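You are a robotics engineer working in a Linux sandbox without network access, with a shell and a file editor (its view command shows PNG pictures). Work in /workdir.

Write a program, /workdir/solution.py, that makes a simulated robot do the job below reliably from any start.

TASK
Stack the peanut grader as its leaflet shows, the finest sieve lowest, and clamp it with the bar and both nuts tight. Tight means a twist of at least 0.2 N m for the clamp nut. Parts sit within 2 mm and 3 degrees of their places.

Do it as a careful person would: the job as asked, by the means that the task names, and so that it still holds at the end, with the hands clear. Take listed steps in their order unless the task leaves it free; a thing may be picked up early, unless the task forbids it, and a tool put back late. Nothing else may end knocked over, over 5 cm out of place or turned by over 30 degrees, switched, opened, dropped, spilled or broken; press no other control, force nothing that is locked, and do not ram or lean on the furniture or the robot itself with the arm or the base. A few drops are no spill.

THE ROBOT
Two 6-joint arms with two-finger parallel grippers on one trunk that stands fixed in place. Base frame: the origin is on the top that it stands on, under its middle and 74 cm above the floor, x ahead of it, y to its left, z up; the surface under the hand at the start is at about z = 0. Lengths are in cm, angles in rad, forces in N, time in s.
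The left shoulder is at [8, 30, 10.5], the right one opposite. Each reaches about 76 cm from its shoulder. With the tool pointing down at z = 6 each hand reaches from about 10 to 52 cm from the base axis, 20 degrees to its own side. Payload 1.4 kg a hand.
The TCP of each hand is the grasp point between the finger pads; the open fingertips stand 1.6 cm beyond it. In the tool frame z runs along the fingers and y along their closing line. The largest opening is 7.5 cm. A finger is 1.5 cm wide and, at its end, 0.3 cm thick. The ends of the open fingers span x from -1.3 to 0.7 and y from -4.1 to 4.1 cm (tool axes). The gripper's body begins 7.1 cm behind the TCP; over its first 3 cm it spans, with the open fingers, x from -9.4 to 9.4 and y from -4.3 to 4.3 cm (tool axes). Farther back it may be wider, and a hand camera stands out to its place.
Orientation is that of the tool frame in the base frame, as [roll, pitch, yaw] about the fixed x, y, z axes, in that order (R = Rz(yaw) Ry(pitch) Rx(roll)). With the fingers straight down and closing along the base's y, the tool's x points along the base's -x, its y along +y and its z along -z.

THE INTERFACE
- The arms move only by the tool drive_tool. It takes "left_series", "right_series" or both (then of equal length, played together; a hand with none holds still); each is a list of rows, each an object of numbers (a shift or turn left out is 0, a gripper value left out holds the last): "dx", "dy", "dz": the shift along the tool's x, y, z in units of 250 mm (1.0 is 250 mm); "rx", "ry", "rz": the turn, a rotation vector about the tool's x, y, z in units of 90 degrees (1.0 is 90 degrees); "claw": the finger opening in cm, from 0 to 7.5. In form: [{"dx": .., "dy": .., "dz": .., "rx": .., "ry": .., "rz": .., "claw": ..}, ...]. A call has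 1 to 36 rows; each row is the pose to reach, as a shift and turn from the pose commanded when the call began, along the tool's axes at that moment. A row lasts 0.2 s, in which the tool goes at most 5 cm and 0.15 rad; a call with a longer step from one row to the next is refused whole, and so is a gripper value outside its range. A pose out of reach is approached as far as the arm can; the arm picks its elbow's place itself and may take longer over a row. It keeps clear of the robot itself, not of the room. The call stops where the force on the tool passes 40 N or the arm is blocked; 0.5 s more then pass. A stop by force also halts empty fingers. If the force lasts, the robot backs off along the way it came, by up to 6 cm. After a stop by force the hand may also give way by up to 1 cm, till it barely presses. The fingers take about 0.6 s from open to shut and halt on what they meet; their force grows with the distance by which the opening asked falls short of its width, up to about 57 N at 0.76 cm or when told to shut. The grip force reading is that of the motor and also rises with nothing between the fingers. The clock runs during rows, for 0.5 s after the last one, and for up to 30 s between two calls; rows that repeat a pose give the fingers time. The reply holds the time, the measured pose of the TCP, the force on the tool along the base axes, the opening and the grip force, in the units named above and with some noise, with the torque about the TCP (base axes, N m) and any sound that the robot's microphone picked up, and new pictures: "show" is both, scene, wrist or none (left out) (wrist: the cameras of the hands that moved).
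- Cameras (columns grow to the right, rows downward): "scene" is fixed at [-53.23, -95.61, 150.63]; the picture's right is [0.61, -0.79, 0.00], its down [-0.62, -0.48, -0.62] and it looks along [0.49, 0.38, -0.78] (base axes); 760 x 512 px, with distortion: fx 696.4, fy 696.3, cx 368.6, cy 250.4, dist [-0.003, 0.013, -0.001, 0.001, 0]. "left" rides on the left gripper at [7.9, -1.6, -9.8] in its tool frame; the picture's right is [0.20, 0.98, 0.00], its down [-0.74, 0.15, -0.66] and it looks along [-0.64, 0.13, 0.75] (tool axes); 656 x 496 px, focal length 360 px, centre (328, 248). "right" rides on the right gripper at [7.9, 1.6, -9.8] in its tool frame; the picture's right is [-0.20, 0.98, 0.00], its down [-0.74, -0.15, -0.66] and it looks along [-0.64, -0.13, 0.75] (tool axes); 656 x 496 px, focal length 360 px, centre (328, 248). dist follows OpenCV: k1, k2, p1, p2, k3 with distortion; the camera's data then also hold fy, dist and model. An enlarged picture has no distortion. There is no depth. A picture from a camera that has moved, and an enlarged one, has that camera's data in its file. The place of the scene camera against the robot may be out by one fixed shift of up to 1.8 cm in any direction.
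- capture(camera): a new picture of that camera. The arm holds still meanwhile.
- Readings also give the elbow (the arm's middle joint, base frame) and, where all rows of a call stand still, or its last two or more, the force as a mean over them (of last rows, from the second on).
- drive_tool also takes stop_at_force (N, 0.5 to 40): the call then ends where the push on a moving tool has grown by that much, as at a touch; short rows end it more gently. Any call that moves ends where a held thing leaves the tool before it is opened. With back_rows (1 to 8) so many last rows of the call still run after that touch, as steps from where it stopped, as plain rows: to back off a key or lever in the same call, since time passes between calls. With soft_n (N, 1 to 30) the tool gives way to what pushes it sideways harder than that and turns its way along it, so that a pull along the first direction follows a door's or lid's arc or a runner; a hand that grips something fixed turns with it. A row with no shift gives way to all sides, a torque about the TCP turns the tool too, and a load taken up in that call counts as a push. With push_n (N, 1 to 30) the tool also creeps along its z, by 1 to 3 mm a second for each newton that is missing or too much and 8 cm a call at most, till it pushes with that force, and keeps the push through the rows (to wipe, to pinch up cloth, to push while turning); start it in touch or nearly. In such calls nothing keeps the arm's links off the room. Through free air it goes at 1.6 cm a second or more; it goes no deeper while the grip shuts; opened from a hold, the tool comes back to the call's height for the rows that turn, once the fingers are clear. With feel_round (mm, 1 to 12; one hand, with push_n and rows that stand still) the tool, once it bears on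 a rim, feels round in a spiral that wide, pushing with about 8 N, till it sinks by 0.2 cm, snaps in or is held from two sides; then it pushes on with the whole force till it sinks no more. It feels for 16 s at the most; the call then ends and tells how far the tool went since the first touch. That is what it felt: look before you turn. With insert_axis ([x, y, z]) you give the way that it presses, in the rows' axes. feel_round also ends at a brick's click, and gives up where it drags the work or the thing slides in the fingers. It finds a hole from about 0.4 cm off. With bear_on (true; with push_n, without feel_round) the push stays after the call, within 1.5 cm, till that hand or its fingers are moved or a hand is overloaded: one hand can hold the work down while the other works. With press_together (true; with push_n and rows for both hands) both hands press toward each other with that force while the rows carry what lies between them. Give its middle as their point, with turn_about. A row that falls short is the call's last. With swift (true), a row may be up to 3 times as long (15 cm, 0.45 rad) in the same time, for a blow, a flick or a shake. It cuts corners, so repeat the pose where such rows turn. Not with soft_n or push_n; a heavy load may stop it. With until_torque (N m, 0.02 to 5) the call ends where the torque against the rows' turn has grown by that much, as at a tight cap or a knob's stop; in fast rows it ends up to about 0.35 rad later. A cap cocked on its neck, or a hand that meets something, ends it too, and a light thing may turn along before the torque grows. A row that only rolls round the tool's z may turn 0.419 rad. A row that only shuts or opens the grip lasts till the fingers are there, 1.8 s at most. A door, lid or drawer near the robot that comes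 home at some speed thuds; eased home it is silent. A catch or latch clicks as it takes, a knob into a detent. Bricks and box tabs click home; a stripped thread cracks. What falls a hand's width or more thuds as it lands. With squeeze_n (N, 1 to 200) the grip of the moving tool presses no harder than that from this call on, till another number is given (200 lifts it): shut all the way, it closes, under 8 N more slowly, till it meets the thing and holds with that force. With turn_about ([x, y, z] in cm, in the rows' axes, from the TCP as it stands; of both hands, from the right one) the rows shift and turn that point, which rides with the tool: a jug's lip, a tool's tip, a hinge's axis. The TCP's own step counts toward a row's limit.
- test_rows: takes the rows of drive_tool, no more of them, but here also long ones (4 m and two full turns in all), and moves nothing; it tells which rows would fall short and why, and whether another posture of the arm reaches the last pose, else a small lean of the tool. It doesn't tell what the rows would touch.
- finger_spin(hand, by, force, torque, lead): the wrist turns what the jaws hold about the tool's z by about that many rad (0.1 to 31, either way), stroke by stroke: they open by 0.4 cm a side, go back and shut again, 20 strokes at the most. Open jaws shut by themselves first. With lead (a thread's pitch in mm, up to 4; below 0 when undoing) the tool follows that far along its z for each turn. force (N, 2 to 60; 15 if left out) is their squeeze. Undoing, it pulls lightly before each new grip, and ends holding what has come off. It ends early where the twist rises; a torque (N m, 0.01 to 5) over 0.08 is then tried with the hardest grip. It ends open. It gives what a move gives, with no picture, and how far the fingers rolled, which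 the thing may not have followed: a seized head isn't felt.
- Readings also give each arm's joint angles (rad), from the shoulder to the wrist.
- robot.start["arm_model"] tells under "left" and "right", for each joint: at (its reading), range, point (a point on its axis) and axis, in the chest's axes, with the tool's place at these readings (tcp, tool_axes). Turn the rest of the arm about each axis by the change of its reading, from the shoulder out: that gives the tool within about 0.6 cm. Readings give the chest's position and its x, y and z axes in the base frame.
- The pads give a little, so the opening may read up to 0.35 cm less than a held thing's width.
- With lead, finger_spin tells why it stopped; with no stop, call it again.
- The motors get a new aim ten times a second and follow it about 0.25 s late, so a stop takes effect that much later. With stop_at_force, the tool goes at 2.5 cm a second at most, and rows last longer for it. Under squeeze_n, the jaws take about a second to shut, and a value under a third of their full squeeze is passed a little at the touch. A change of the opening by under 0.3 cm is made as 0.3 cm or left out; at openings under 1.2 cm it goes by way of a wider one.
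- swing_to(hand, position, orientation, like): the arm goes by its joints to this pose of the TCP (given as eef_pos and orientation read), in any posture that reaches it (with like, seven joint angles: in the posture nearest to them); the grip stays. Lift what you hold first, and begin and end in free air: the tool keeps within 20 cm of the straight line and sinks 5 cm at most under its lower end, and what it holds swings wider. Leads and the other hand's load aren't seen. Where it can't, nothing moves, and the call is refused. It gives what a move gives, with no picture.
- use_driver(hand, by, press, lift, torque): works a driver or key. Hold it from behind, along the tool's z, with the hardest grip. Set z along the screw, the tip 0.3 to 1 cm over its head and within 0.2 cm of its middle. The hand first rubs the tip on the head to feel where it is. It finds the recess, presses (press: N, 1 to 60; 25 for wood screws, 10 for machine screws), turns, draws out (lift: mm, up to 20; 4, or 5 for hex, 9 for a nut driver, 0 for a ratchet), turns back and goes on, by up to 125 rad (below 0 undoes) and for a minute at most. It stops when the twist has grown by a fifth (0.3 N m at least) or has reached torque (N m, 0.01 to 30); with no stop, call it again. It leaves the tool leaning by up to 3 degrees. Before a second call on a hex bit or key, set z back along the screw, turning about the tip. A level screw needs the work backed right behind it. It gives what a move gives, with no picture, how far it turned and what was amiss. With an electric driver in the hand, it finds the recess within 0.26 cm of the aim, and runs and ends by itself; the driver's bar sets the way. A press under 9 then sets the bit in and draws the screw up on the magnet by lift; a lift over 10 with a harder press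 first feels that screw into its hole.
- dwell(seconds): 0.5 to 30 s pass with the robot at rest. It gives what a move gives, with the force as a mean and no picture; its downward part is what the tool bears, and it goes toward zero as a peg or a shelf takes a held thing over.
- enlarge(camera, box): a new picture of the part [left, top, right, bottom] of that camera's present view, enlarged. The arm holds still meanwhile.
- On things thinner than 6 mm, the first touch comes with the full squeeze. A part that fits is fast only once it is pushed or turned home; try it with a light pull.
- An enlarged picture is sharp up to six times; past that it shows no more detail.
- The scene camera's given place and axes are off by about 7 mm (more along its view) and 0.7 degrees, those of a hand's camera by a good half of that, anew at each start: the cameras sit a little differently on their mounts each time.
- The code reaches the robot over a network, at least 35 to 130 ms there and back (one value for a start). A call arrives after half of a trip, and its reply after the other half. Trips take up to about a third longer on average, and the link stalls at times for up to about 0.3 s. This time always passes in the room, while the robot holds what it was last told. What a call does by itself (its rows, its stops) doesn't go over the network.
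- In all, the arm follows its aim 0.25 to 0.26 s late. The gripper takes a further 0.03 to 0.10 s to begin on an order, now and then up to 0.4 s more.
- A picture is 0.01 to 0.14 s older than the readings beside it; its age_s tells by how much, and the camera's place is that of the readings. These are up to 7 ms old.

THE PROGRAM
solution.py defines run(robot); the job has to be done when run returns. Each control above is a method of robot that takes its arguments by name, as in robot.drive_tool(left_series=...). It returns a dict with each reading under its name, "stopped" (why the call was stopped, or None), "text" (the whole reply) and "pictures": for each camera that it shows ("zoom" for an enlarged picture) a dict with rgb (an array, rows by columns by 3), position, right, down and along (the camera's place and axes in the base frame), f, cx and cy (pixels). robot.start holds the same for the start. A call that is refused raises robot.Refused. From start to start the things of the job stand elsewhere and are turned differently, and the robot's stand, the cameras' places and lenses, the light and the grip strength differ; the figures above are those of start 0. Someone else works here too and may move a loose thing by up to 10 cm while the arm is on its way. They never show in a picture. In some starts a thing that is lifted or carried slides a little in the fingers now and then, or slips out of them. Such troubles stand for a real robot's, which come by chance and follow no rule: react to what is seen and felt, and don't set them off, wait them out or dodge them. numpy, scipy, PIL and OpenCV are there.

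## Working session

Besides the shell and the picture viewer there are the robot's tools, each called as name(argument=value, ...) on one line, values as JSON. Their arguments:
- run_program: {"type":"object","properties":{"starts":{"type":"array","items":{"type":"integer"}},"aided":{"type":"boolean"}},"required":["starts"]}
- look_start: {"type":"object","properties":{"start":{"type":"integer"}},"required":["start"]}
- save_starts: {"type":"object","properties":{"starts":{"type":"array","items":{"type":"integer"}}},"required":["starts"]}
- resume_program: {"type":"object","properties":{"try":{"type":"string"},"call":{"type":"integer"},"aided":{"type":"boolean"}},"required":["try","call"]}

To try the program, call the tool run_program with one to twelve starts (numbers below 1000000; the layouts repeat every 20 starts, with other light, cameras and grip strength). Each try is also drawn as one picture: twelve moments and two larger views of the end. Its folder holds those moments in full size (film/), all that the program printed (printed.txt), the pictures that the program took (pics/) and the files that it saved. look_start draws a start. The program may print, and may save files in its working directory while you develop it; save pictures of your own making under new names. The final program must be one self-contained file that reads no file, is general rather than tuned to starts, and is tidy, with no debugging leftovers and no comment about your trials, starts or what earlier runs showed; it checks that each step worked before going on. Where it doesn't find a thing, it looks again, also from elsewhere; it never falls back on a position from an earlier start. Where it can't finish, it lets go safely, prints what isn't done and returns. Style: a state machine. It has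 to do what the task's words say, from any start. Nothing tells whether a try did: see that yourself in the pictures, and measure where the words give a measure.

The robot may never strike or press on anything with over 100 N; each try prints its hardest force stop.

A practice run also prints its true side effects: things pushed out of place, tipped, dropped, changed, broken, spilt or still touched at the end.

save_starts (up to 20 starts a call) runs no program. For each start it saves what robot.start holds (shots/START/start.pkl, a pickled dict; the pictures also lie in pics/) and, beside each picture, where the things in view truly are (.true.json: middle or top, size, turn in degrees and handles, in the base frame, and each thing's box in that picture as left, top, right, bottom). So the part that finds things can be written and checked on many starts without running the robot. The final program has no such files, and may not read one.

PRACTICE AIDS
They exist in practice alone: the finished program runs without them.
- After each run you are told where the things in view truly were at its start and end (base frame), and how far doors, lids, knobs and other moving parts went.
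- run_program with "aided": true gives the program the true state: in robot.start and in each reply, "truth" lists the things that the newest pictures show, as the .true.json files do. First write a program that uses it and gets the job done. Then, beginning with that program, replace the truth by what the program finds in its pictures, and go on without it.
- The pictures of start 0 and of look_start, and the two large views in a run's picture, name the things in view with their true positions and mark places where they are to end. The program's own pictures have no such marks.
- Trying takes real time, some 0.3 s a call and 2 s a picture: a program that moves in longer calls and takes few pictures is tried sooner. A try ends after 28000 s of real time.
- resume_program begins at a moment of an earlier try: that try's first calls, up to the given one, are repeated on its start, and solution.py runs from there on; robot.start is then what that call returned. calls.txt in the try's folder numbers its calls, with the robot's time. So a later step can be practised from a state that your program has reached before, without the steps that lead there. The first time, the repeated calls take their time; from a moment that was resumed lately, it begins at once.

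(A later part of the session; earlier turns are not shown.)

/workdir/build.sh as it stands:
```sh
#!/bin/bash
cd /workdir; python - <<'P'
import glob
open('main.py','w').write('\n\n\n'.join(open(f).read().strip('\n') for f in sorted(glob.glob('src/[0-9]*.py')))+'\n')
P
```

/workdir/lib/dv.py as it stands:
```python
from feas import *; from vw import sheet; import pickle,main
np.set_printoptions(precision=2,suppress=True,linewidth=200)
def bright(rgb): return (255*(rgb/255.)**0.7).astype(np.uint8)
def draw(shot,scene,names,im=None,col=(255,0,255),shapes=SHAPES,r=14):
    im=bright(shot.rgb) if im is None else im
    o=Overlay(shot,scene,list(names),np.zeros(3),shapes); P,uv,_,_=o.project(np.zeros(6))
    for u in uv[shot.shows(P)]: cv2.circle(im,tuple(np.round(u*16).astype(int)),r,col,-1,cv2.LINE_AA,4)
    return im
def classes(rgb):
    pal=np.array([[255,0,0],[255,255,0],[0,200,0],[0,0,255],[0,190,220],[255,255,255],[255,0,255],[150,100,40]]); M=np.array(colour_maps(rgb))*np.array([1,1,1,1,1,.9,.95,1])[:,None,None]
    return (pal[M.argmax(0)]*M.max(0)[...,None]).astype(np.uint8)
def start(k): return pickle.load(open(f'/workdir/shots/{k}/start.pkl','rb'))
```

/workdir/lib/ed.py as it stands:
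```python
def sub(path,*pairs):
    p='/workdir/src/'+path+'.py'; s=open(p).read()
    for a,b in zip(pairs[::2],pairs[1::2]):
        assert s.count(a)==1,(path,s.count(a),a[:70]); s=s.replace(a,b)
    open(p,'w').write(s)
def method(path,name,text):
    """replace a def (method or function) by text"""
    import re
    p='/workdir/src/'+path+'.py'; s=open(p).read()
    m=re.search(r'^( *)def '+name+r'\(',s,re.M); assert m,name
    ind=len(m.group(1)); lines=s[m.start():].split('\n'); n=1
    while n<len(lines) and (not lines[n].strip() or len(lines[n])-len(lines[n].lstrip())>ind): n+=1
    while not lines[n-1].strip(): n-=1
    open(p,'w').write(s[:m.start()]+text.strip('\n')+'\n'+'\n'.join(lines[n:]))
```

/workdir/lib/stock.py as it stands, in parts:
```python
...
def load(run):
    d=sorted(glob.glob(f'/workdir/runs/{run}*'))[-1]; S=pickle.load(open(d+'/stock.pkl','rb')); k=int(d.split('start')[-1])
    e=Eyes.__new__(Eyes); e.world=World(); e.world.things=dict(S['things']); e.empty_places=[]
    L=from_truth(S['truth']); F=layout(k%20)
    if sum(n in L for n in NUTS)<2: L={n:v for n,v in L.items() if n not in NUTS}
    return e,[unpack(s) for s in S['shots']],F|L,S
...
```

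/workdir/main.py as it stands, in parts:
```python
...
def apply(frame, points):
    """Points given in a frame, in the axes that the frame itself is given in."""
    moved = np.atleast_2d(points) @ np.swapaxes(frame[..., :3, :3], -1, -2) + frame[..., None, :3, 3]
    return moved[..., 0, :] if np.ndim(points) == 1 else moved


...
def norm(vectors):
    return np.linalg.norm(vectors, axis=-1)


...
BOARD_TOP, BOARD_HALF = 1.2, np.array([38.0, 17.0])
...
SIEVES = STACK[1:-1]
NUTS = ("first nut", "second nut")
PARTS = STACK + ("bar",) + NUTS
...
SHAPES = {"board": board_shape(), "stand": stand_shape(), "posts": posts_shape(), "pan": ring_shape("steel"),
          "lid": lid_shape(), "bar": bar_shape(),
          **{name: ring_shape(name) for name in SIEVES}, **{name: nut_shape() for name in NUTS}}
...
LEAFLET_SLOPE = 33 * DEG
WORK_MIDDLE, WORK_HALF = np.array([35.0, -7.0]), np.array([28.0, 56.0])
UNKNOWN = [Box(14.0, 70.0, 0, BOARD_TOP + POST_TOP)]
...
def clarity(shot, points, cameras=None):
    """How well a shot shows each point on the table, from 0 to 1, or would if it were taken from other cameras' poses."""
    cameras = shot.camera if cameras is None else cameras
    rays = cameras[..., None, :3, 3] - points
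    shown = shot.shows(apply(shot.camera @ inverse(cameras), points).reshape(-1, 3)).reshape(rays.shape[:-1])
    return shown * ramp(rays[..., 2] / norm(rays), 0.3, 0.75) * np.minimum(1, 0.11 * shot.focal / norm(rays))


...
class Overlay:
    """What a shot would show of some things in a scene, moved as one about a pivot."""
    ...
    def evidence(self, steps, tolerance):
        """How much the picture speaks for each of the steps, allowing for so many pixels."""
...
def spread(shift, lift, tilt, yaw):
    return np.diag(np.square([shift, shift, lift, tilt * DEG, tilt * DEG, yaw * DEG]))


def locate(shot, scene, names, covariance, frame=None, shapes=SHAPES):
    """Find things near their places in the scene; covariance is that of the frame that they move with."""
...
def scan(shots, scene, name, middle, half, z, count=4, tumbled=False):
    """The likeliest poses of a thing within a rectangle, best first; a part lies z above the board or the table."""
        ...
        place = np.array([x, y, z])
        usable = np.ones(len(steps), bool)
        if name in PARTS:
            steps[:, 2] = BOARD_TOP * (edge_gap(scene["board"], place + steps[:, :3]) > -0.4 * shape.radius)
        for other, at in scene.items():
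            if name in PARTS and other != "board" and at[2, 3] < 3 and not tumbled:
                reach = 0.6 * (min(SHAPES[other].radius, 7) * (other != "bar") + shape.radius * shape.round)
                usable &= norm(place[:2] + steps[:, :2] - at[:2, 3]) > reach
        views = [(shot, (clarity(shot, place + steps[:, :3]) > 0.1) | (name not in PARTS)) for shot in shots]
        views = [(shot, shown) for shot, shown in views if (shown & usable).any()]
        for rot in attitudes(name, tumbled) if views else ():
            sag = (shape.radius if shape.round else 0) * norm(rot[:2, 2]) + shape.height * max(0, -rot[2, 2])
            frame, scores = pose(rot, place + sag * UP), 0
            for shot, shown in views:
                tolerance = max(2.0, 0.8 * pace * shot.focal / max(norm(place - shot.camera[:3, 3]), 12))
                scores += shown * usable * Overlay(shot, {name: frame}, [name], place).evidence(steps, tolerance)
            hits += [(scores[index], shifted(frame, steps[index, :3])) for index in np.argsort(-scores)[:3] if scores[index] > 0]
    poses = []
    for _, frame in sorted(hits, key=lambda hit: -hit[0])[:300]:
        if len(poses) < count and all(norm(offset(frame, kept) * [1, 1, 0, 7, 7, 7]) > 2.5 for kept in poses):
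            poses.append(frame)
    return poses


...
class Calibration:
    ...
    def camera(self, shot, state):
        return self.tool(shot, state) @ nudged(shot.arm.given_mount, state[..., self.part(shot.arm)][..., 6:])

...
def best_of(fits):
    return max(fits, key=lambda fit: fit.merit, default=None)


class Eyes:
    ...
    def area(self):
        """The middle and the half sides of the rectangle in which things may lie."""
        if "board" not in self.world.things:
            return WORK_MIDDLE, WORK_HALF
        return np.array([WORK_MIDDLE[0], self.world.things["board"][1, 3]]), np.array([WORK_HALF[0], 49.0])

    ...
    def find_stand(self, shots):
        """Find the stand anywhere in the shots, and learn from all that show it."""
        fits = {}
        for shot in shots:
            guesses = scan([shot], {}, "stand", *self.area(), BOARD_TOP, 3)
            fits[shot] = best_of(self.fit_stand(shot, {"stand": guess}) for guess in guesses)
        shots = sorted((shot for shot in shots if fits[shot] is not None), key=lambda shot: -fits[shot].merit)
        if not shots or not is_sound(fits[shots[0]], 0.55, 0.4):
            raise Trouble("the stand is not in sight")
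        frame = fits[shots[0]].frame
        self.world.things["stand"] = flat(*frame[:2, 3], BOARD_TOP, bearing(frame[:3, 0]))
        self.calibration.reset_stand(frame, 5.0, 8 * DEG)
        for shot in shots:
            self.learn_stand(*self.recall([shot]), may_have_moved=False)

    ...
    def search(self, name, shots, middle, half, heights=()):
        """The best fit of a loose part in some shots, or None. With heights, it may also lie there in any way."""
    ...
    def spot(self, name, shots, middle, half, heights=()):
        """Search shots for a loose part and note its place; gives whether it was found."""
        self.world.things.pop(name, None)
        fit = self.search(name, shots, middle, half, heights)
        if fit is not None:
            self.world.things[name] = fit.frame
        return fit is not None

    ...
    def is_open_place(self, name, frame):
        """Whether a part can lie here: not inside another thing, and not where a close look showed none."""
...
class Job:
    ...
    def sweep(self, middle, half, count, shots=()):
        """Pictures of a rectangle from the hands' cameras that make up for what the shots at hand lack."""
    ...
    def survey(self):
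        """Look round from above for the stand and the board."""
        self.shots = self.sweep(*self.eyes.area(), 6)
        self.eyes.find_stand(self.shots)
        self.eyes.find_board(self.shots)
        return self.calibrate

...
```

View /workdir/view/a.png

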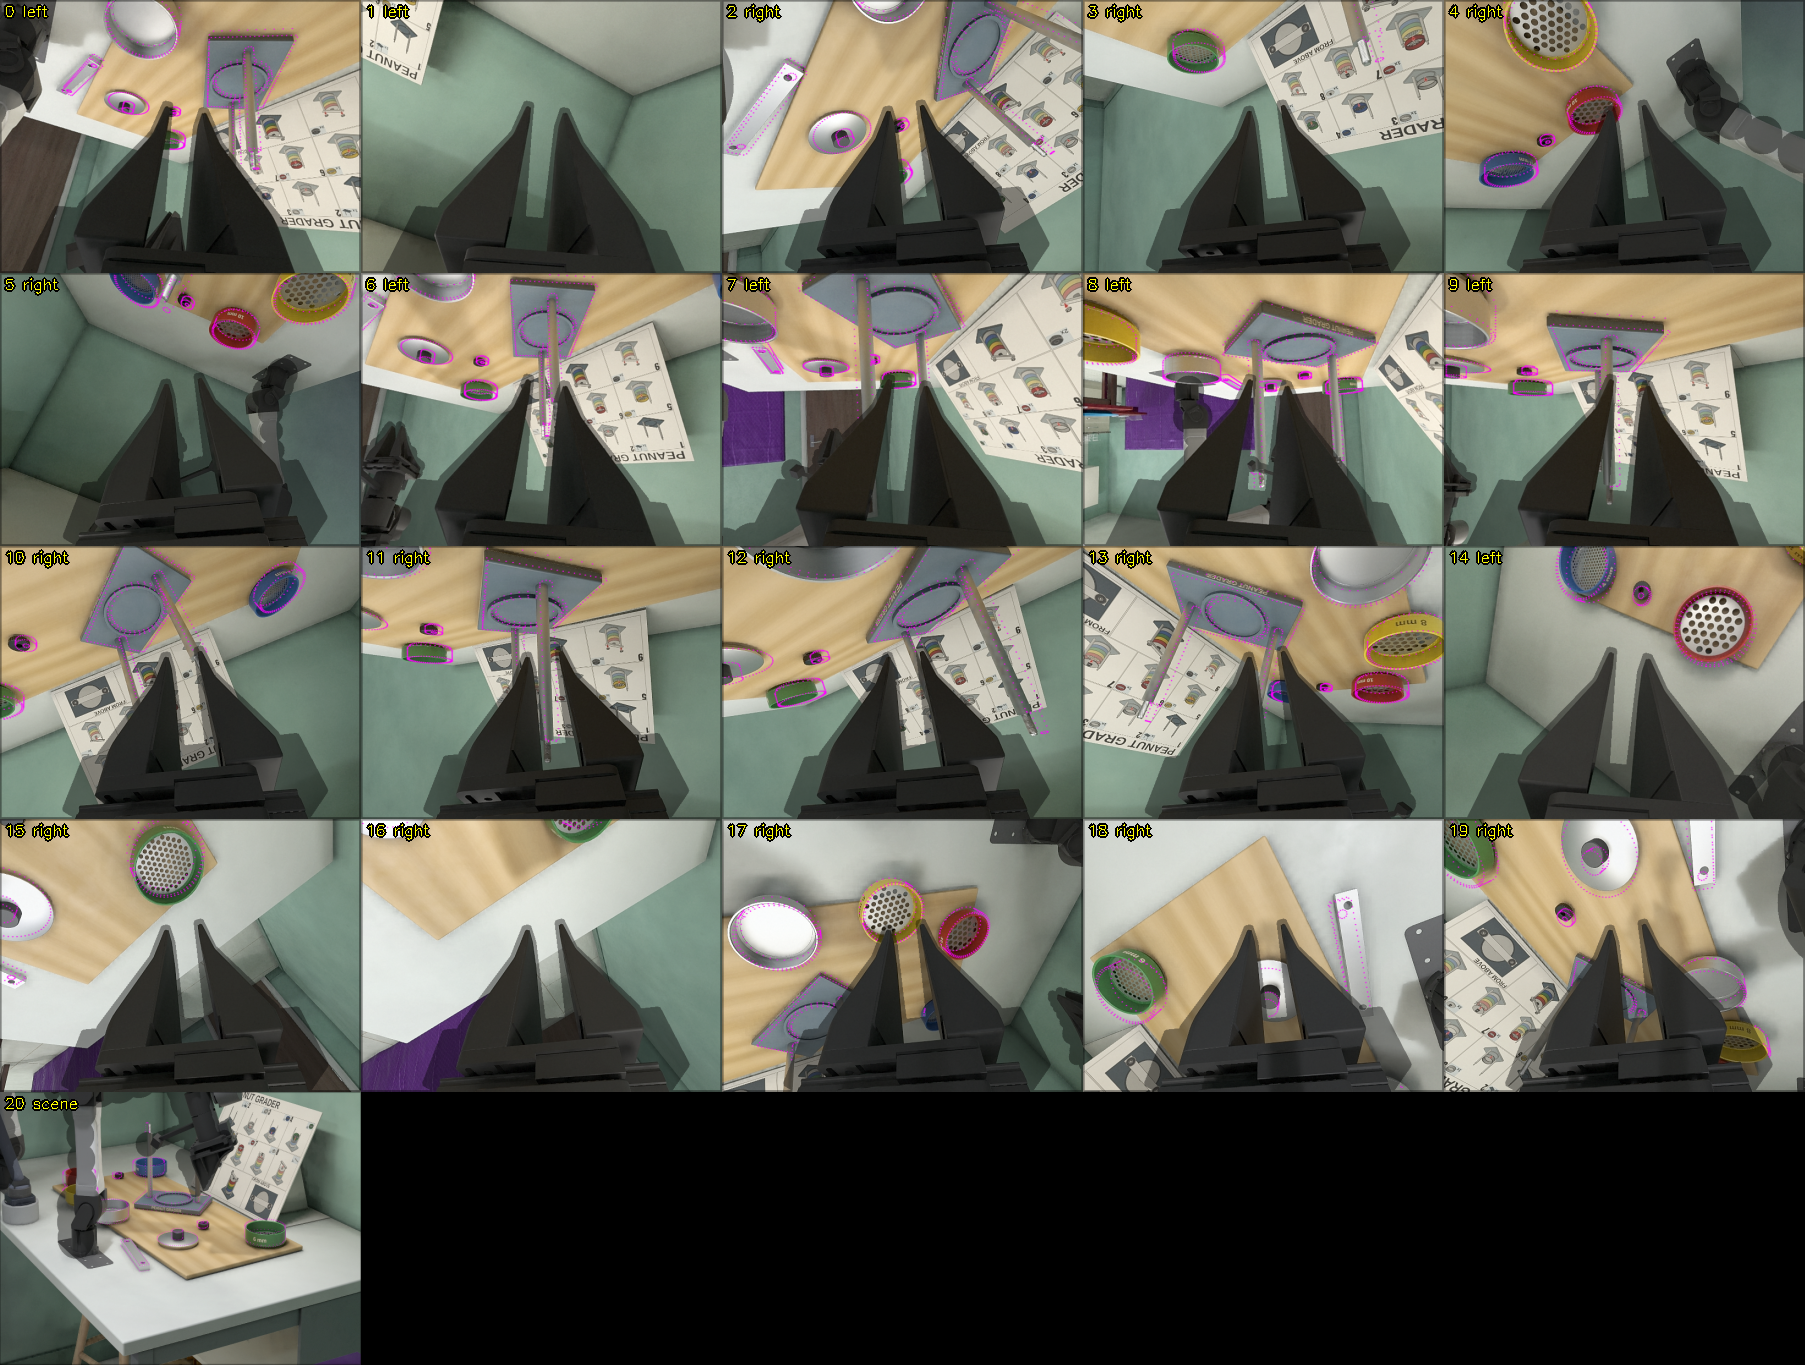

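```bash
cd /workdir; cat > lib/stock2.py <<'P'
from stock import *
verbose='-v' in sys.argv
def err(n,fr,L): return min(norm((fr[:3,3]-L[k][:3,3])[:2]) for k in (NUTS if n in NUTS else [n]))
for run in [a for a in sys.argv[1:] if a[0]!='-']:
    e,shots,L,S=load(run); out=[]; t0=time.time()
    for n in SIEVES+('lid','pan','bar')+NUTS:
        ok=e.spot(n,shots,*e.area()); fs=[f for f in e.debug if e.is_open_place(n,f.frame)]
        tr=best_of(f for f in fs if err(n,f.frame,L)<2.5); fa=best_of(f for f in fs if err(n,f.frame,L)>=2.5)
        d=lambda f:'-' if f is None else f'{f.evidence:.1f}/{f.matched:.2f}/{f.seen:.1f}'
        good=ok and err(n,e.world.things[n],L)<2.5
        if not good or verbose or (fa is not None and fa.merit>tr.merit-0.5) or tr.matched<0.6: out.append(f"{'' if good else 'BAD '}{n[:3]} {d(tr)} vs {d(fa)}")
        if not good: e.world.things[n]=L[n]
    print(run,f'{time.time()-t0:.0f}s',' | '.join(out),flush=True)
P
cd lib; python stock2.py -v 030_start20 030_start23
```

```text
030_start20 13s blu 1.7/0.67/1.0 vs 1.0/0.85/1.0 | gre 1.8/0.71/1.0 vs 1.0/0.85/1.0 | yel 1.7/0.84/1.0 vs 0.9/0.70/1.0 | red 1.8/0.70/1.0 vs 0.8/0.78/1.0 | lid 2.4/0.90/1.0 vs 0.8/0.30/1.0 | pan 1.4/0.78/1.0 vs 0.7/0.31/1.0 | bar 2.0/0.71/1.0 vs 1.0/0.44/1.0 | fir 1.8/0.85/1.0 vs -0.0/0.38/0.8 | sec 1.6/0.76/1.0 vs 0.4/0.37/0.7
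030_start23 12s blu 1.8/0.74/1.0 vs 1.0/0.80/1.0 | gre 1.8/0.81/1.0 vs 1.0/0.68/1.0 | yel 1.4/0.88/0.9 vs 1.0/0.67/1.0 | red 1.9/0.67/1.0 vs 0.9/0.85/1.0 | lid 2.3/0.92/1.0 vs 0.9/0.53/1.0 | BAD pan - vs 0.8/0.39/1.0 | BAD bar - vs 1.5/0.84/1.0 | fir 1.9/0.88/1.0 vs 0.6/0.41/1.0 | sec 1.8/0.91/1.0 vs 0.6/0.39/1.0
```

```bash
cd /workdir/lib; cat > stock3.py <<'P'
from stock import *
e,shots,L,S=load(sys.argv[1]); n=sys.argv[2]
for k in SIEVES+('lid','pan','bar')+NUTS:
    if k==n: break
    e.world.things[k]=L[k]
print('true',L[n][:3,3]); print([g[:3,3] for g in scan(shots,e.world.things,n,*e.area(),0.0,8)])
for i,sh in enumerate(shots):
    c=clarity(sh,apply(L[n],SHAPES[n].balls[:,:3])).mean(); c0=clarity(sh,L[n][None,:3,3])[0]
    if c>0 or c0>0:
        tol=max(2,.8*sh.focal/norm(L[n][:3,3]-sh.camera[:3,3])); f=locate(sh,L,[n],spread(.7,.3,1,3))
        print(i,f'clar {c:.2f} {c0:.2f} ev {Overlay(sh,{n:L[n]},[n],L[n][:3,3]).evidence(np.zeros((1,6)),tol)[0]:.2f} fit {f.evidence:.2f} {f.matched:.2f} {f.seen:.2f}',f.step[:3])
for f in (e.search(n,shots,*e.area()),e.debug)[1]: print(f.frame[:3,3],f'{f.evidence:.2f} {f.matched:.2f} {f.seen:.2f}',e.is_open_place(n,f.frame))
P
python stock3.py 030_start23 pan; python stock3.py 030_start23 bar
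```

```text
true [ 20.4 -15.1   1.2]
[array([ 48.5 , -11.11,   1.2 ]), array([ 56.5 , -31.11,   0.  ]), array([ 48.5 , -14.11,   1.2 ]), array([ 56.5 , -17.11,   0.  ]), array([55.5 , -6.11,  0.  ]), array([ 54.5 , -11.11,   0.  ]), array([ 34.5 , -10.11,   1.2 ]), array([ 20.5 , -16.11,   1.2 ])]
0 clar 0.71 1.00 ev 0.91 fit 1.04 0.76 0.82 [-0.05 -0.35  0.18]
2 clar 0.18 0.00 ev 0.36 fit 0.43 0.70 0.27 [ 0.2  -0.27 -0.2 ]
6 clar 0.26 0.00 ev 0.45 fit 0.57 0.85 0.41 [ 0.24 -0.54 -0.08]
7 clar 0.17 0.00 ev 0.30 fit 0.40 0.79 0.49 [ 0.2  -0.11  0.21]
8 clar 0.01 0.00 ev 0.74 fit 0.90 0.71 0.87 [-0.3  -0.53 -0.31]
9 clar 0.07 0.00 ev 0.30 fit 0.43 0.93 0.36 [-0.2  -0.66  0.08]
11 clar 0.05 0.00 ev 0.26 fit 0.32 0.84 0.22 [-0.17 -0.45  0.04]
12 clar 0.10 0.00 ev 0.31 fit 0.33 0.95 0.25 [-0.16 -0.33  0.16]
13 clar 0.55 0.00 ev 0.78 fit 0.76 0.72 0.55 [-0.   -0.45  0.04]
17 clar 1.00 1.00 ev 1.22 fit 1.45 0.92 1.00 [-0.29 -0.38  0.13]
18 clar 0.01 0.00 ev -0.01 fit -1.00 0.00 0.00 [-0.26 -0.73  0.07]
19 clar 0.48 0.89 ev 0.55 fit 0.62 0.81 0.48 [-0.03 -0.28 -0.18]
20 clar 0.01 0.03 ev 0.74 fit 0.92 0.80 0.69 [ 0.27 -0.36  0.04]
[ 46.92 -11.85   0.89] 0.45 0.27 0.78 True
[ 59.68 -32.63   0.77] 0.60 0.25 1.00 True
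[ 58.84 -32.58   1.22] 0.77 0.38 1.00 True
[ 47.97 -15.35   1.23] 0.37 0.24 0.76 False
[ 56.99 -17.1    0.05] 0.68 0.30 1.00 True
[ 56.22 -16.63   0.51] 0.70 0.36 1.00 True
true [ 15.6 -38.7   0. ]
[array([52.5 , -9.11,  1.2 ]), array([52.5 , -9.11,  1.2 ]), array([ 52.5 , -18.11,   1.2 ]), array([ 35.5 , -17.11,   1.2 ]), array([ 52.5 , -26.11,   1.2 ]), array([ 52.5 , -24.11,   1.2 ]), array([ 51.5 , -12.11,   1.2 ]), array([ 52.5 , -18.11,   1.2 ])]
0 clar 0.42 0.42 ev 0.74 fit 1.12 0.72 1.00 [-0.86 -0.34  0.11]
2 clar 0.97 1.00 ev 1.15 fit 1.25 0.79 0.95 [-0.6  -0.39 -0.05]
6 clar 0.20 0.00 ev 0.40 fit 0.83 0.46 0.62 [ 1.41 -0.12  0.16]
7 clar 0.03 0.02 ev 1.14 fit 1.19 0.65 1.00 [-0.26 -0.02  0.22]
15 clar 0.15 0.00 ev 0.17 fit 0.29 0.87 0.29 [-0.54 -0.5   0.11]
18 clar 0.82 1.00 ev 0.74 fit 1.26 0.68 0.79 [-0.71 -0.62 -0.11]
19 clar 0.41 0.00 ev 0.57 fit 0.68 1.00 0.42 [-0.48 -0.33 -0.44]
20 clar 0.11 0.12 ev 1.05 fit 1.22 0.76 1.00 [ 0.24  0.03 -0.07]
[53.1  -8.64  0.95] 1.33 0.55 1.00 True
[52.4  -8.9   1.08] 1.45 0.84 1.00 True
[53.09 -8.66  0.96] 1.32 0.55 1.00 True
[52.85 -8.81  1.03] 1.40 0.65 1.00 True
[ 52.03 -18.03   0.88] 1.09 0.55 0.91 True
[ 51.3  -18.2    0.86] 1.37 0.71 0.91 True
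[ 36.   -17.62   1.21] -1.00 0.00 0.00 False
```

```bash
cd /workdir; PYTHONPATH=lib python - <<'P'
from ed import *
sub('50_vision','''        views = [(shot, (clarity(shot, place + steps[:, :3]) > 0.1) | (name not in PARTS)) for shot in shots]
        views = [(shot, shown) for shot, shown in views if (shown & usable).any()]
''','''        views = [(shot, usable * (clarity(shot, place + steps[:, :3]) if name in PARTS else 1.0)) for shot in shots]
        views = [(shot, weights) for shot, weights in views if weights.max() > 0.1]
''','for shot, shown in views:\n','for shot, weights in views:\n','''scores += shown * usable * Overlay(shot, {name: frame}, [name], place).evidence(steps, tolerance)
''','''scores += weights * Overlay(shot, {name: frame}, [name], place).evidence(steps, tolerance)
            scores /= 0.5 + sum(weights for _, weights in views)
''')
sub('80_job','self.sweep(*self.eyes.area(), 6)','self.sweep(WORK_MIDDLE, (13, 42), 6)')
sub('30_world','np.array([35.0, -7.0]), np.array([28.0, 56.0])','np.array([33.0, -7.0]), np.array([27.0, 56.0])')
sub('70_eyes','scan([shot], {}, "stand", *self.area(), BOARD_TOP, 3)','scan([shot], {}, "stand", WORK_MIDDLE + [4, 0], (14, 35), BOARD_TOP, 3)')
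P
./build.sh; cd lib; python stock2.py -v 030_start20 030_start23
```

```text
030_start20 14s blu 1.7/0.67/1.0 vs 1.0/0.85/1.0 | gre 1.8/0.71/1.0 vs 1.0/0.85/1.0 | yel 1.7/0.84/1.0 vs 0.9/0.70/1.0 | red 1.8/0.70/1.0 vs 0.8/0.78/1.0 | lid 2.4/0.90/1.0 vs 0.8/0.31/1.0 | pan 1.4/0.78/1.0 vs 0.7/0.26/1.0 | bar 2.0/0.71/1.0 vs 1.2/0.52/1.0 | fir 1.8/0.85/1.0 vs 0.7/0.31/1.0 | sec 1.6/0.78/1.0 vs 0.7/0.29/1.0
030_start23 13s blu 1.8/0.74/1.0 vs 1.0/0.81/1.0 | gre 1.8/0.81/1.0 vs 0.8/0.83/1.0 | yel 1.4/0.89/0.9 vs 0.8/0.83/1.0 | red 1.9/0.67/1.0 vs 0.8/0.83/1.0 | lid 2.3/0.93/1.0 vs 1.1/0.37/1.0 | pan 1.3/0.85/1.0 vs 0.7/0.37/1.0 | BAD bar - vs 1.4/0.80/1.0 | fir 1.9/0.88/1.0 vs 0.8/0.31/1.0 | sec 1.8/0.89/1.0 vs 0.8/0.32/1.0
```

run_program(starts=[41,42,43,44,45,47,48,49,30,31], aided=true)

```text
start 41: the program ran to its end; ended at 192 s after 63 calls; force stops 0; side effects: none; picture: runs/031_start41/film.png
truly, at the start (base frame, cm): grader stand middle [35.4, -6.5, 11.4], turned 179.0 degrees; catch pan middle [23.5, -22.0, 2.9], turned -90.0 degrees; blue sieve middle [39.3, 22.7, 2.9], turned 20.0 degrees; green sieve middle [44.6, -38.3, 2.9], turned -175.0 degrees; yellow sieve middle [19.4, 12.9, 2.9], turned -96.0 degrees; red sieve middle [20.4, 26.8, 2.9], turned 58.0 degrees; grader lid middle [22.3, -37.4, 2.6], turned -174.0 degrees; clamp bar middle [11.4, -4.2, 0.6], turned -93.0 degrees; clamp nut middle [29.5, 16.0, 1.9], turned 23.0 degrees; clamp nut middle [42.6, -17.7, 1.9], turned 136.0 degrees; peanut grader board middle [32.0, -5.0, 0.6], turned -90.0 degrees; peanut grader leaflet middle [59.2, -5.0, 13.3], turned -90.0 degrees
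truly, at the end (base frame, cm): grader stand middle [35.4, -6.5, 11.4], turned 179.0 degrees; catch pan middle [23.5, -22.0, 2.9], turned -90.0 degrees; blue sieve middle [39.3, 22.7, 2.9], turned 20.0 degrees; green sieve middle [44.6, -38.3, 2.9], turned -175.0 degrees; yellow sieve middle [19.4, 12.9, 2.9], turned -96.0 degrees; red sieve middle [20.4, 26.8, 2.9], turned 58.0 degrees; grader lid middle [22.3, -37.4, 2.6], turned -174.0 degrees; clamp bar middle [11.4, -4.2, 0.6], turned -93.0 degrees; clamp nut middle [29.5, 16.0, 1.9], turned 23.0 degrees; clamp nut middle [42.6, -17.7, 1.9], turned 136.0 degrees
END pan [11.63 15.71 -0.  ] blu [ -3.39 -29.26  -0.  ] gre [-9.75 31.63 -0.  ] yel [ 16.34 -19.12  -0.  ] red [ 15.58 -33.03  -0.  ] lid [12.56 31.12  0.  ] bar [24.04 -1.88 -1.2 ] fir [  6.29 -22.39  -0.  ] sec [-7.39 11.07 -0.  ]
built 0 tight 0 setbacks {} calls 63 t 176.3 cpu 37

start 42: the program ran to its end; ended at 202 s after 62 calls; force stops 0; side effects: none; picture: runs/031_start42/film.png
truly, at the start (base frame, cm): grader stand middle [37.0, -15.0, 11.4], turned -90.0 degrees; catch pan middle [24.0, -36.1, 2.9], turned 9.0 degrees; blue sieve middle [45.4, 10.3, 2.9], turned -132.0 degrees; green sieve middle [47.4, -40.6, 2.9], turned -175.0 degrees; yellow sieve middle [19.3, 0.8, 2.8], turned 90.0 degrees; red sieve middle [26.4, 13.9, 2.9], turned -169.0 degrees; grader lid middle [26.4, -50.0, 2.6], turned 66.0 degrees; clamp bar middle [24.6, -17.0, 1.8], turned 113.0 degrees; clamp nut middle [36.9, 22.8, 1.9], turned 166.0 degrees; clamp nut middle [37.7, -32.3, 1.9], turned 45.0 degrees; peanut grader board middle [37.0, -15.0, 0.6], turned -90.0 degrees; peanut grader leaflet middle [64.2, -15.0, 13.3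], turned -90.0 degrees
truly, at the end (base frame, cm): grader stand middle [37.0, -15.0, 11.4], turned -90.0 degrees; catch pan middle [24.0, -36.1, 2.9], turned 9.0 degrees; blue sieve middle [45.4, 10.3, 2.9], turned -132.0 degrees; green sieve middle [47.4, -40.6, 2.9], turned -175.0 degrees; yellow sieve middle [19.3, 0.8, 2.8], turned 90.0 degrees; red sieve middle [26.4, 13.9, 2.9], turned -169.0 degrees; grader lid middle [26.4, -50.0, 2.6], turned 66.0 degrees; clamp bar middle [24.6, -17.0, 1.8], turned 113.0 degrees; clamp nut middle [36.9, 22.8, 1.9], turned 166.0 degrees; clamp nut middle [37.7, -32.3, 1.9], turned 45.0 degrees; peanut grader board middle [37.0, -15.0, 0.6], turned -90.0 degrees
END pan [ 21.1 -13.   -0. ] blu [-25.3   8.4  -0. ] gre [25.6 10.4 -0. ] yel [-15.8  -17.26  -0.04] red [-28.9 -10.6  -0. ] lid [ 35.  -10.6   0. ] bar [  2.  -12.4   0. ] fir [-37.8  -0.1  -0. ] sec [17.3  0.7 -0. ]
built 0 tight 0 setbacks {} calls 62 t 163.6 cpu 36

start 43: the program did not end by itself; ended at 162 s after 59 calls; force stops 0; side effects: none; picture: runs/031_start43/film.png
truly, at the start (base frame, cm): grader stand middle [40.1, -14.3, 11.4], turned -48.0 degrees; catch pan middle [20.4, -15.1, 2.9], turned -30.0 degrees; blue sieve middle [48.6, 15.0, 2.9], turned -99.0 degrees; green sieve middle [46.6, -49.0, 2.9], turned -52.0 degrees; yellow sieve middle [19.1, 1.1, 2.9], turned 163.0 degrees; red sieve middle [25.5, 16.5, 2.9], turned -166.0 degrees; grader lid middle [27.5, -38.9, 2.6], turned 94.0 degrees; clamp bar middle [15.6, -38.7, 0.6], turned -101.0 degrees; clamp nut middle [37.7, 15.6, 1.9], turned -121.0 degrees; clamp nut middle [38.0, -33.7, 1.9], turned 49.0 degrees; peanut grader board middle [35.1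, -18.0, 0.6], turned -88.0 degrees; peanut grader leaflet middle [64.2, -20.0, 13.3], turned -90.0 degrees
truly, at the end (base frame, cm): grader stand middle [40.1, -14.3, 11.4], turned -48.0 degrees; catch pan middle [20.4, -15.1, 2.9], turned -30.0 degrees; blue sieve middle [48.6, 15.0, 2.9], turned -99.0 degrees; green sieve middle [46.6, -49.0, 2.9], turned -52.0 degrees; yellow sieve middle [19.1, 1.1, 2.9], turned 163.0 degrees; red sieve middle [25.5, 16.5, 2.9], turned -166.0 degrees; grader lid middle [27.5, -38.9, 2.6], turned 94.0 degrees; clamp bar middle [15.6, -38.7, 0.6], turned -101.0 degrees; clamp nut middle [37.7, 15.6, 1.9], turned -121.0 degrees; clamp nut middle [38.0, -33.7, 1.9], turned 49.0 degrees; peanut grader board middle [35.1, -18.0, 0.6], turned -88.0 degrees

start 44: the program did not end by itself; ended at 172 s after 59 calls; force stops 0; side effects: none; picture: runs/031_start44/film.png
truly, at the start (base frame, cm): grader stand middle [37.0, 0.0, 11.4], turned -90.0 degrees; catch pan middle [20.8, -17.5, 2.9], turned 94.0 degrees; blue sieve middle [51.4, 30.0, 2.9], turned -151.0 degrees; green sieve middle [49.5, -29.6, 2.9], turned -153.0 degrees; yellow sieve middle [21.8, 16.5, 2.9], turned 165.0 degrees; red sieve middle [36.0, 28.2, 2.9], turned -167.0 degrees; grader lid middle [26.7, -35.6, 2.6], turned 82.0 degrees; clamp bar middle [19.8, -4.2, 1.8], turned -43.0 degrees; clamp nut middle [21.9, 30.2, 1.9], turned 135.0 degrees; clamp nut middle [46.2, -16.4, 1.9], turned 38.0 degrees; peanut grader board middle [37.0, 0.0, 0.6], turned -90.0 degrees; peanut grader leaflet middle [64.2, 0.0, 13.3], turned -90.0 degrees
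truly, at the end (base frame, cm): grader stand middle [37.0, 0.0, 11.4], turned -90.0 degrees; catch pan middle [20.8, -17.5, 2.9], turned 94.0 degrees; blue sieve middle [51.4, 30.0, 2.9], turned -151.0 degrees; green sieve middle [49.5, -29.6, 2.9], turned -153.0 degrees; yellow sieve middle [21.8, 16.5, 2.9], turned 165.0 degrees; red sieve middle [36.0, 28.2, 2.9], turned -167.0 degrees; grader lid middle [26.7, -35.6, 2.6], turned 82.0 degrees; clamp bar middle [19.8, -4.2, 1.8], turned -43.0 degrees; clamp nut middle [21.9, 30.2, 1.9], turned 135.0 degrees; clamp nut middle [46.2, -16.4, 1.9], turned 38.0 degrees

start 45: the program ran to its end; ended at 181 s after 62 calls; force stops 0; side effects: none; picture: runs/031_start45/film.png
truly, at the start (base frame, cm): grader stand middle [42.2, 2.8, 11.4], turned -81.0 degrees; catch pan middle [22.9, -20.3, 2.9], turned 19.0 degrees; blue sieve middle [40.7, 30.0, 2.9], turned 161.0 degrees; green sieve middle [46.6, -31.8, 2.9], turned 175.0 degrees; yellow sieve middle [21.3, 18.4, 2.9], turned 89.0 degrees; red sieve middle [24.9, 31.9, 2.9], turned -100.0 degrees; grader lid middle [30.5, -38.0, 2.6], turned 29.0 degrees; clamp bar middle [21.7, -5.9, 1.8], turned -137.0 degrees; clamp nut middle [46.3, 15.9, 1.9], turned -179.0 degrees; clamp nut middle [37.9, -21.9, 1.9], turned 152.0 degrees; peanut grader board middle [33.4, -1.7, 0.6], turned -86.0 degrees; peanut grader leaflet middle [64.2, 0.0, 13.3], turned -90.0 degrees
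truly, at the end (base frame, cm): grader stand middle [42.2, 2.8, 11.4], turned -81.0 degrees; catch pan middle [22.9, -20.3, 2.9], turned 19.0 degrees; blue sieve middle [40.7, 30.0, 2.9], turned 161.0 degrees; green sieve middle [46.6, -31.8, 2.9], turned 175.0 degrees; yellow sieve middle [21.3, 18.4, 2.9], turned 89.0 degrees; red sieve middle [24.9, 31.9, 2.9], turned -100.0 degrees; grader lid middle [30.5, -38.0, 2.6], turned 29.0 degrees; clamp bar middle [21.7, -5.9, 1.8], turned -137.0 degrees; clamp nut middle [46.3, 15.9, 1.9], turned -179.0 degrees; clamp nut middle [37.9, -21.9, 1.9], turned 152.0 degrees
END pan [ 19.8  -22.68  -0.  ] blu [-27.1    2.77  -0.  ] gre [34.86 -1.07 -0.  ] yel [-18.68 -18.2   -0.  ] red [-31.45 -12.53  -0.  ] lid [ 38.47 -17.94   0.  ] bar [  5.39 -21.61   0.  ] fir [-12.3   6.1  -0. ] sec [23.72 -8.11 -0.  ]
built 0 tight 0 setbacks {} calls 62 t 165.5 cpu 35

start 47: the program ran to its end; ended at 182 s after 61 calls; force stops 0; side effects: none; picture: runs/031_start47/film.png
truly, at the start (base frame, cm): grader stand middle [42.0, 1.1, 11.4], turned -91.0 degrees; catch pan middle [25.1, -18.6, 2.9], turned -180.0 degrees; blue sieve middle [43.7, 40.1, 2.9], turned -104.0 degrees; green sieve middle [37.4, -18.1, 2.9], turned -178.0 degrees; yellow sieve middle [20.0, 18.2, 2.9], turned 118.0 degrees; red sieve middle [21.3, 35.8, 2.9], turned -91.0 degrees; grader lid middle [26.7, -33.1, 2.5], turned -151.0 degrees; clamp bar middle [24.4, -0.3, 1.8], turned 46.0 degrees; clamp nut middle [34.6, 16.2, 1.9], turned 0.0 degrees; clamp nut middle [46.8, -17.8, 1.9], turned 178.0 degrees; peanut grader board middle [33.4, 5.3, 0.6], turned -92.0 degrees; peanut grader leaflet middle [63.9, 7.2, 13.3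], turned -91.0 degrees
truly, at the end (base frame, cm): grader stand middle [42.0, 1.1, 11.4], turned -91.0 degrees; catch pan middle [25.1, -18.6, 2.9], turned -180.0 degrees; blue sieve middle [43.7, 40.1, 2.9], turned -104.0 degrees; yellow sieve middle [20.0, 18.2, 2.9], turned 118.0 degrees; red sieve middle [21.3, 35.8, 2.9], turned -91.0 degrees; grader lid middle [26.7, -33.1, 2.5], turned -151.0 degrees; clamp bar middle [24.4, -0.3, 1.8], turned 46.0 degrees; clamp nut middle [34.6, 16.2, 1.9], turned 0.0 degrees
END pan [ 19.99 -16.55  -0.  ] blu [-39.02   1.02  -0.  ] gre [19.28 -4.26 -0.  ] yel [-16.71 -22.3   -0.  ] red [-34.33 -21.3   -0.  ] lid [ 34.46 -14.7   -0.1 ] bar [  1.71 -17.57   0.  ] fir [-14.97  -7.66  -0.  ] sec [18.81  5.13 -0.  ]
built 0 tight 0 setbacks {} calls 61 t 167.4 cpu 35

start 48: the program ran to its end; ended at 195 s after 61 calls; force stops 0; side effects: none; picture: runs/031_start48/film.png
truly, at the start (base frame, cm): grader stand middle [43.8, 5.6, 11.4], turned -91.0 degrees; catch pan middle [16.2, -5.9, 2.5], turned -12.0 degrees; blue sieve middle [39.9, 42.4, 2.9], turned 15.0 degrees; green sieve middle [46.5, -24.9, 2.9], turned -172.0 degrees; yellow sieve middle [28.5, 26.3, 2.9], turned 151.0 degrees; red sieve middle [20.1, 41.5, 2.9], turned -153.0 degrees; grader lid middle [20.4, -21.4, 2.6], turned 175.0 degrees; clamp bar middle [20.1, 5.7, 1.8], turned 164.0 degrees; clamp nut middle [49.0, 23.9, 1.9], turned -13.0 degrees; clamp nut middle [37.7, -10.3, 1.9], turned 117.0 degrees; peanut grader board middle [35.5, 7.8, 0.6], turned -89.0 degrees; peanut grader leaflet middle [64.2, 10.0, 13.3], turned -90.0 degrees
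truly, at the end (base frame, cm): grader stand middle [43.8, 5.6, 11.4], turned -91.0 degrees; catch pan middle [16.2, -5.9, 2.5], turned -12.0 degrees; blue sieve middle [39.9, 42.4, 2.9], turned 15.0 degrees; green sieve middle [46.5, -24.9, 2.9], turned -172.0 degrees; yellow sieve middle [28.5, 26.3, 2.9], turned 151.0 degrees; red sieve middle [20.1, 41.5, 2.9], turned -153.0 degrees; grader lid middle [20.4, -21.4, 2.6], turned 175.0 degrees; clamp bar middle [20.1, 5.7, 1.8], turned 164.0 degrees; clamp nut middle [49.0, 23.9, 1.9], turned -13.0 degrees
END pan [ 11.98 -27.4   -0.4 ] blu [-36.73  -4.54  -0.  ] gre [30.45  3.23 -0.  ] yel [-20.43 -15.66  -0.  ] red [-35.48 -24.32  -0.  ] lid [ 27.4  -22.93   0.  ] bar [  0.31 -23.7    0.  ] fir [-18.39   4.88  -0.  ] sec [16.   -5.82 -0.  ]
built 0 tight 0 setbacks {} calls 61 t 163.3 cpu 37

start 49: the program did not end by itself; ended at 151 s after 58 calls; force stops 0; side effects: none; picture: runs/031_start49/film.png
truly, at the start (base frame, cm): grader stand middle [43.3, -3.4, 11.4], turned 5.0 degrees; catch pan middle [28.5, -17.0, 2.9], turned -90.0 degrees; blue sieve middle [45.0, 30.5, 2.9], turned -90.0 degrees; green sieve middle [50.2, -30.4, 2.9], turned 28.0 degrees; yellow sieve middle [32.1, 21.2, 2.9], turned -169.0 degrees; red sieve middle [30.8, 37.4, 2.9], turned -173.0 degrees; grader lid middle [29.4, -30.4, 2.6], turned 36.0 degrees; clamp bar middle [13.0, -9.5, 0.6], turned -87.0 degrees; clamp nut middle [54.7, 30.8, 1.3], turned 149.0 degrees; clamp nut middle [39.5, -23.7, 1.9], turned 9.0 degrees; peanut grader board middle [37.0, 0.0, 0.6], turned -90.0 degrees; peanut grader leaflet middle [64.2, 0.0, 13.3], turned -90.0 degrees
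truly, at the end (base frame, cm): grader stand middle [43.3, -3.4, 11.4], turned 5.0 degrees; catch pan middle [31.5, -17.2, 2.9], turned -90.0 degrees; blue sieve middle [45.0, 30.5, 2.9], turned -90.0 degrees; green sieve middle [50.2, -30.4, 2.9], turned 28.0 degrees; yellow sieve middle [32.1, 21.2, 2.9], turned -169.0 degrees; red sieve middle [30.8, 37.4, 2.9], turned -173.0 degrees; grader lid middle [29.4, -30.4, 2.6], turned 36.0 degrees; clamp bar middle [13.0, -9.5, 0.6], turned -87.0 degrees; clamp nut middle [54.7, 30.8, 1.3], turned 149.0 degrees; clamp nut middle [39.5, -23.7, 1.9], turned 9.0 degrees

start 30: the program ran to its end; ended at 178 s after 61 calls; force stops 0; side effects: none; picture: runs/031_start30/film.png
truly, at the start (base frame, cm): grader stand middle [43.9, 0.8, 11.4], turned -84.0 degrees; catch pan middle [24.1, -17.2, 2.9], turned 56.0 degrees; blue sieve middle [50.0, 29.8, 2.9], turned 145.0 degrees; green sieve middle [48.7, -34.6, 2.9], turned -105.0 degrees; yellow sieve middle [19.9, 16.8, 2.9], turned -63.0 degrees; red sieve middle [30.9, 39.1, 2.7], turned -109.0 degrees; grader lid middle [26.0, -37.4, 2.6], turned -13.0 degrees; clamp bar middle [26.2, 0.8, 1.8], turned -36.0 degrees; clamp nut middle [35.6, 16.3, 1.9], turned -125.0 degrees; clamp nut middle [47.6, -13.1, 1.9], turned 146.0 degrees; peanut grader board middle [35.0, 0.0, 0.6], turned -91.0 degrees; peanut grader leaflet middle [64.2, 0.0, 13.3], turned -90.0 degrees
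truly, at the end (base frame, cm): grader stand middle [43.9, 0.8, 11.4], turned -84.0 degrees; catch pan middle [24.1, -17.2, 2.9], turned 56.0 degrees; blue sieve middle [50.0, 29.8, 2.9], turned 145.0 degrees; green sieve middle [48.7, -34.6, 2.9], turned -105.0 degrees; yellow sieve middle [19.9, 16.8, 2.9], turned -63.0 degrees; red sieve middle [30.9, 39.1, 2.7], turned -109.0 degrees; grader lid middle [26.0, -37.4, 2.6], turned -13.0 degrees; clamp bar middle [26.2, 0.8, 1.8], turned -36.0 degrees; clamp nut middle [35.6, 16.3, 1.9], turned -125.0 degrees
END pan [ 15.83 -21.57  -0.  ] blu [-28.2   9.1  -0. ] gre [35.71  1.07 -0.  ] yel [-18.42 -22.2   -0.  ] red [-39.45  -8.93  -0.2 ] lid [ 36.12 -21.79   0.  ] bar [ -1.85 -17.6    0.  ] fir [-16.28  -6.63  -0.  ] sec [14.21  2.23 -0.  ]
built 0 tight 0 setbacks {} calls 61 t 160.8 cpu 36

start 31: the program ran to its end; ended at 170 s after 62 calls; force stops 0; side effects: none; picture: runs/031_start31/film.png
truly, at the start (base frame, cm): grader stand middle [35.1, -0.6, 11.4], turned -88.0 degrees; catch pan middle [21.7, -9.4, 2.9], turned 173.0 degrees; blue sieve middle [47.9, 31.5, 2.9], turned -8.0 degrees; green sieve middle [47.0, -34.6, 2.9], turned 87.0 degrees; yellow sieve middle [26.1, 16.2, 2.9], turned -88.0 degrees; red sieve middle [19.9, 33.5, 2.9], turned -17.0 degrees; grader lid middle [29.5, -28.0, 2.6], turned 85.0 degrees; clamp bar middle [15.5, 8.2, 1.4], turned -109.0 degrees; clamp nut middle [49.2, 13.7, 1.9], turned 159.0 degrees; clamp nut middle [37.4, -13.5, 1.9], turned 8.0 degrees; peanut grader board middle [35.1, -0.6, 0.6], turned -88.0 degrees; peanut grader leaflet middle [64.2, 0.0, 13.3], turned -90.0 degrees
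truly, at the end (base frame, cm): grader stand middle [35.1, -0.6, 11.4], turned -88.0 degrees; catch pan middle [21.7, -9.4, 2.9], turned 173.0 degrees; blue sieve middle [47.9, 31.5, 2.9], turned -8.0 degrees; green sieve middle [47.0, -34.6, 2.9], turned 87.0 degrees; yellow sieve middle [26.1, 16.2, 2.9], turned -88.0 degrees; red sieve middle [19.9, 33.5, 2.9], turned -17.0 degrees; grader lid middle [29.5, -28.0, 2.6], turned 85.0 degrees; clamp bar middle [15.5, 8.2, 1.4], turned -109.0 degrees; clamp nut middle [49.2, 13.7, 1.9], turned 159.0 degrees; clamp nut middle [37.4, -13.5, 1.9], turned 8.0 degrees
END pan [  8.33 -13.7   -0.  ] blu [-31.63  13.91  -0.  ] gre [34.39 10.71 -0.  ] yel [-17.1   -8.41  -0.  ] red [-34.61 -14.    -0.  ] lid [27.19 -6.55  0.  ] bar [ -9.48 -19.28  -0.4 ] fir [-13.8   14.59  -0.  ] sec [12.97  1.85 -0.  ]
built 0 tight 0 setbacks {} calls 62 t 152.0 cpu 35
```

```bash
cd /workdir; tail -22 /tmp/mem.txt | cut -d' ' -f2,3,5 | tr '\n' ';'; echo; for r in runs/031*; do echo $r; grep -A1 "^survey\|^take_stock\|TROUBLE" <(grep -v "^        fit" $r/log.txt) | grep "stand \[\|TROUBLE" | sed 's/MISSING \[.pan., .blue.*//' | cut -c1-330; done; cat runs/031_start49/printed.txt | tail -5
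```

```text
346 3637 1;355 3629 1;359 3624 1;479 3505 5;686 3298 5;833 3151 5;1065 2919 5;1412 2571 5;353 3630 1;405 3579 1;1050 2934 2;856 3128 2;366 3618 1;369 3615 1;1050 2934 17;1883 2101 21;2808 1176 21;3752 232 21;3611 373 20;3428 556 15;2582 1402 12;368 3616 1;
runs/031_start30
   stand [ 0.06  0.53 -0.05] board [-0.04  0.32  0.  ] 
   stand [-0.06  0.18 -0.05] board [-0.22 -0.2   0.  ] blue [ 0.27  0.32 -0.37] green [-0.77  0.04 -0.33] yellow [ 0.4   0.51 -0.27] red [ 0.07  0.21 -0.15] lid [-0.36  0.24  0.03] pan [-0.26  0.16  0.32] bar [-0.07  0.14  0.15] first nut [-0.14  0.15  0.06] second nut [-0.11  0.45 -0.03] MISSING []
runs/031_start31
   stand [-0.62 -0.45 -0.05] board [-0.86 -0.82  0.  ] 
   stand [-0.74 -0.59 -0.05] board [-0.89 -1.03  0.  ] blue [-0.4  -0.64 -0.5 ] green [-1.71 -1.03 -0.49] yellow [-0.47 -0.39 -0.01] red [-0.4   0.11  0.01] lid [-1.26 -0.76 -0.14] pan [-1.08 -0.47  0.12] bar [-0.72 -0.31  0.04] first nut [-1.06 -0.68  0.04] second nut [-0.51 -1.13 -0.21] MISSING []
runs/031_start41
   stand [ 0.58 -0.39 -0.05] board [ 0.66 -0.31  0.  ] 
   stand [ 0.52 -0.33 -0.05] board [ 0.48 -0.37  0.  ] blue [ 0.76 -0.33 -0.2 ] green [ 0.13 -0.15 -0.34] yellow [ 0.83 -0.01 -0.29] red [ 0.94 -0.17 -0.05] lid [-0.07 -0.1  -0.1 ] pan [ 0.87 -0.07  0.05] bar [ 0.57 -0.03  0.77] first nut [ 0.35 -0.19 -0.23] second nut [ 0.73 -0.22  0.04] MISSING []
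runs/031_start42
   stand [ 1.26  1.57 -0.05] board [1.18 1.51 0.  ] 
   stand [ 1.02  1.97 -0.05] board [1.05 1.79 0.  ] blue [-0.14  2.34 -0.03] green [ 2.6   2.35 -0.3 ] yellow [0.38 1.52 0.37] red [-0.37  1.38 -0.01] lid [ 2.49  1.74 -0.26] pan [ 1.8   1.53 -0.13] bar [ 1.16  1.1  -0.08] first nut [-1.45  2.05 -0.33] second nut [ 1.97  2.03 -0.2 ] MISSING []
runs/031_start43
   stand [ 0.32 -0.67 -0.05] board [-0.13 -1.08  0.  ] 
runs/031_start44
   stand [ 0.45  0.1  -0.05] board [ 0.27 -0.08  0.  ] 
runs/031_start45
   stand [-0.2   0.17 -0.05] board [-0.13  0.08  0.  ] 
   stand [-0.91 -0.1  -0.05] board [-1.01 -0.41  0.  ] blue [-0.59 -0.13 -0.22] green [-0.83 -0.27 -0.39] yellow [-0.59  0.33 -0.27] red [-1.01  0.07  0.19] lid [-1.14 -0.51  0.02] pan [-1.24 -0.3   0.25] first nut [-0.54 -0.1  -0.27] second nut [-1.1  -0.31 -0.4 ] MISSING ['bar']
runs/031_start47
   stand [ 0.75 -0.46 -0.05] board [ 0.78 -0.28  0.  ] 
   stand [ 0.85 -1.55 -0.05] board [ 1.19 -1.32  0.  ] blue [ 2.65 -1.25 -0.24] green [ 0.68 -1.56 -0.21] yellow [ 1.99 -0.42 -0.31] red [ 2.38 -0.71 -0.01] lid [-0.51 -0.43 -0.32] pan [ 0.38 -0.79  0.14] bar [ 0.97 -0.55  0.06] first nut [ 1.56 -1.13 -0.11] second nut [ 0.37 -1.51 -0.25] MISSING []
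runs/031_start48
   stand [ 0.8   0.14 -0.05] board [0.57 0.33 0.  ] 
   stand [ 1.62 -0.44 -0.05] board [ 1.47 -0.25  0.  ] blue [ 2.38  0.21 -0.26] green [ 1.61 -0.52 -0.36] yellow [ 1.89  0.02 -0.05] red [ 1.73  0.1  -0.22] lid [1.24 0.09 0.13] pan [ 1.56 -0.16  0.33] bar [ 1.61  0.14 -0.15] first nut [ 1.72 -0.49 -0.22] second nut [ 1.87 -0.28 -0.04] MISSING []
runs/031_start49
   stand [-0.61  0.8  -0.05] board [-0.72  0.57  0.  ] 
```

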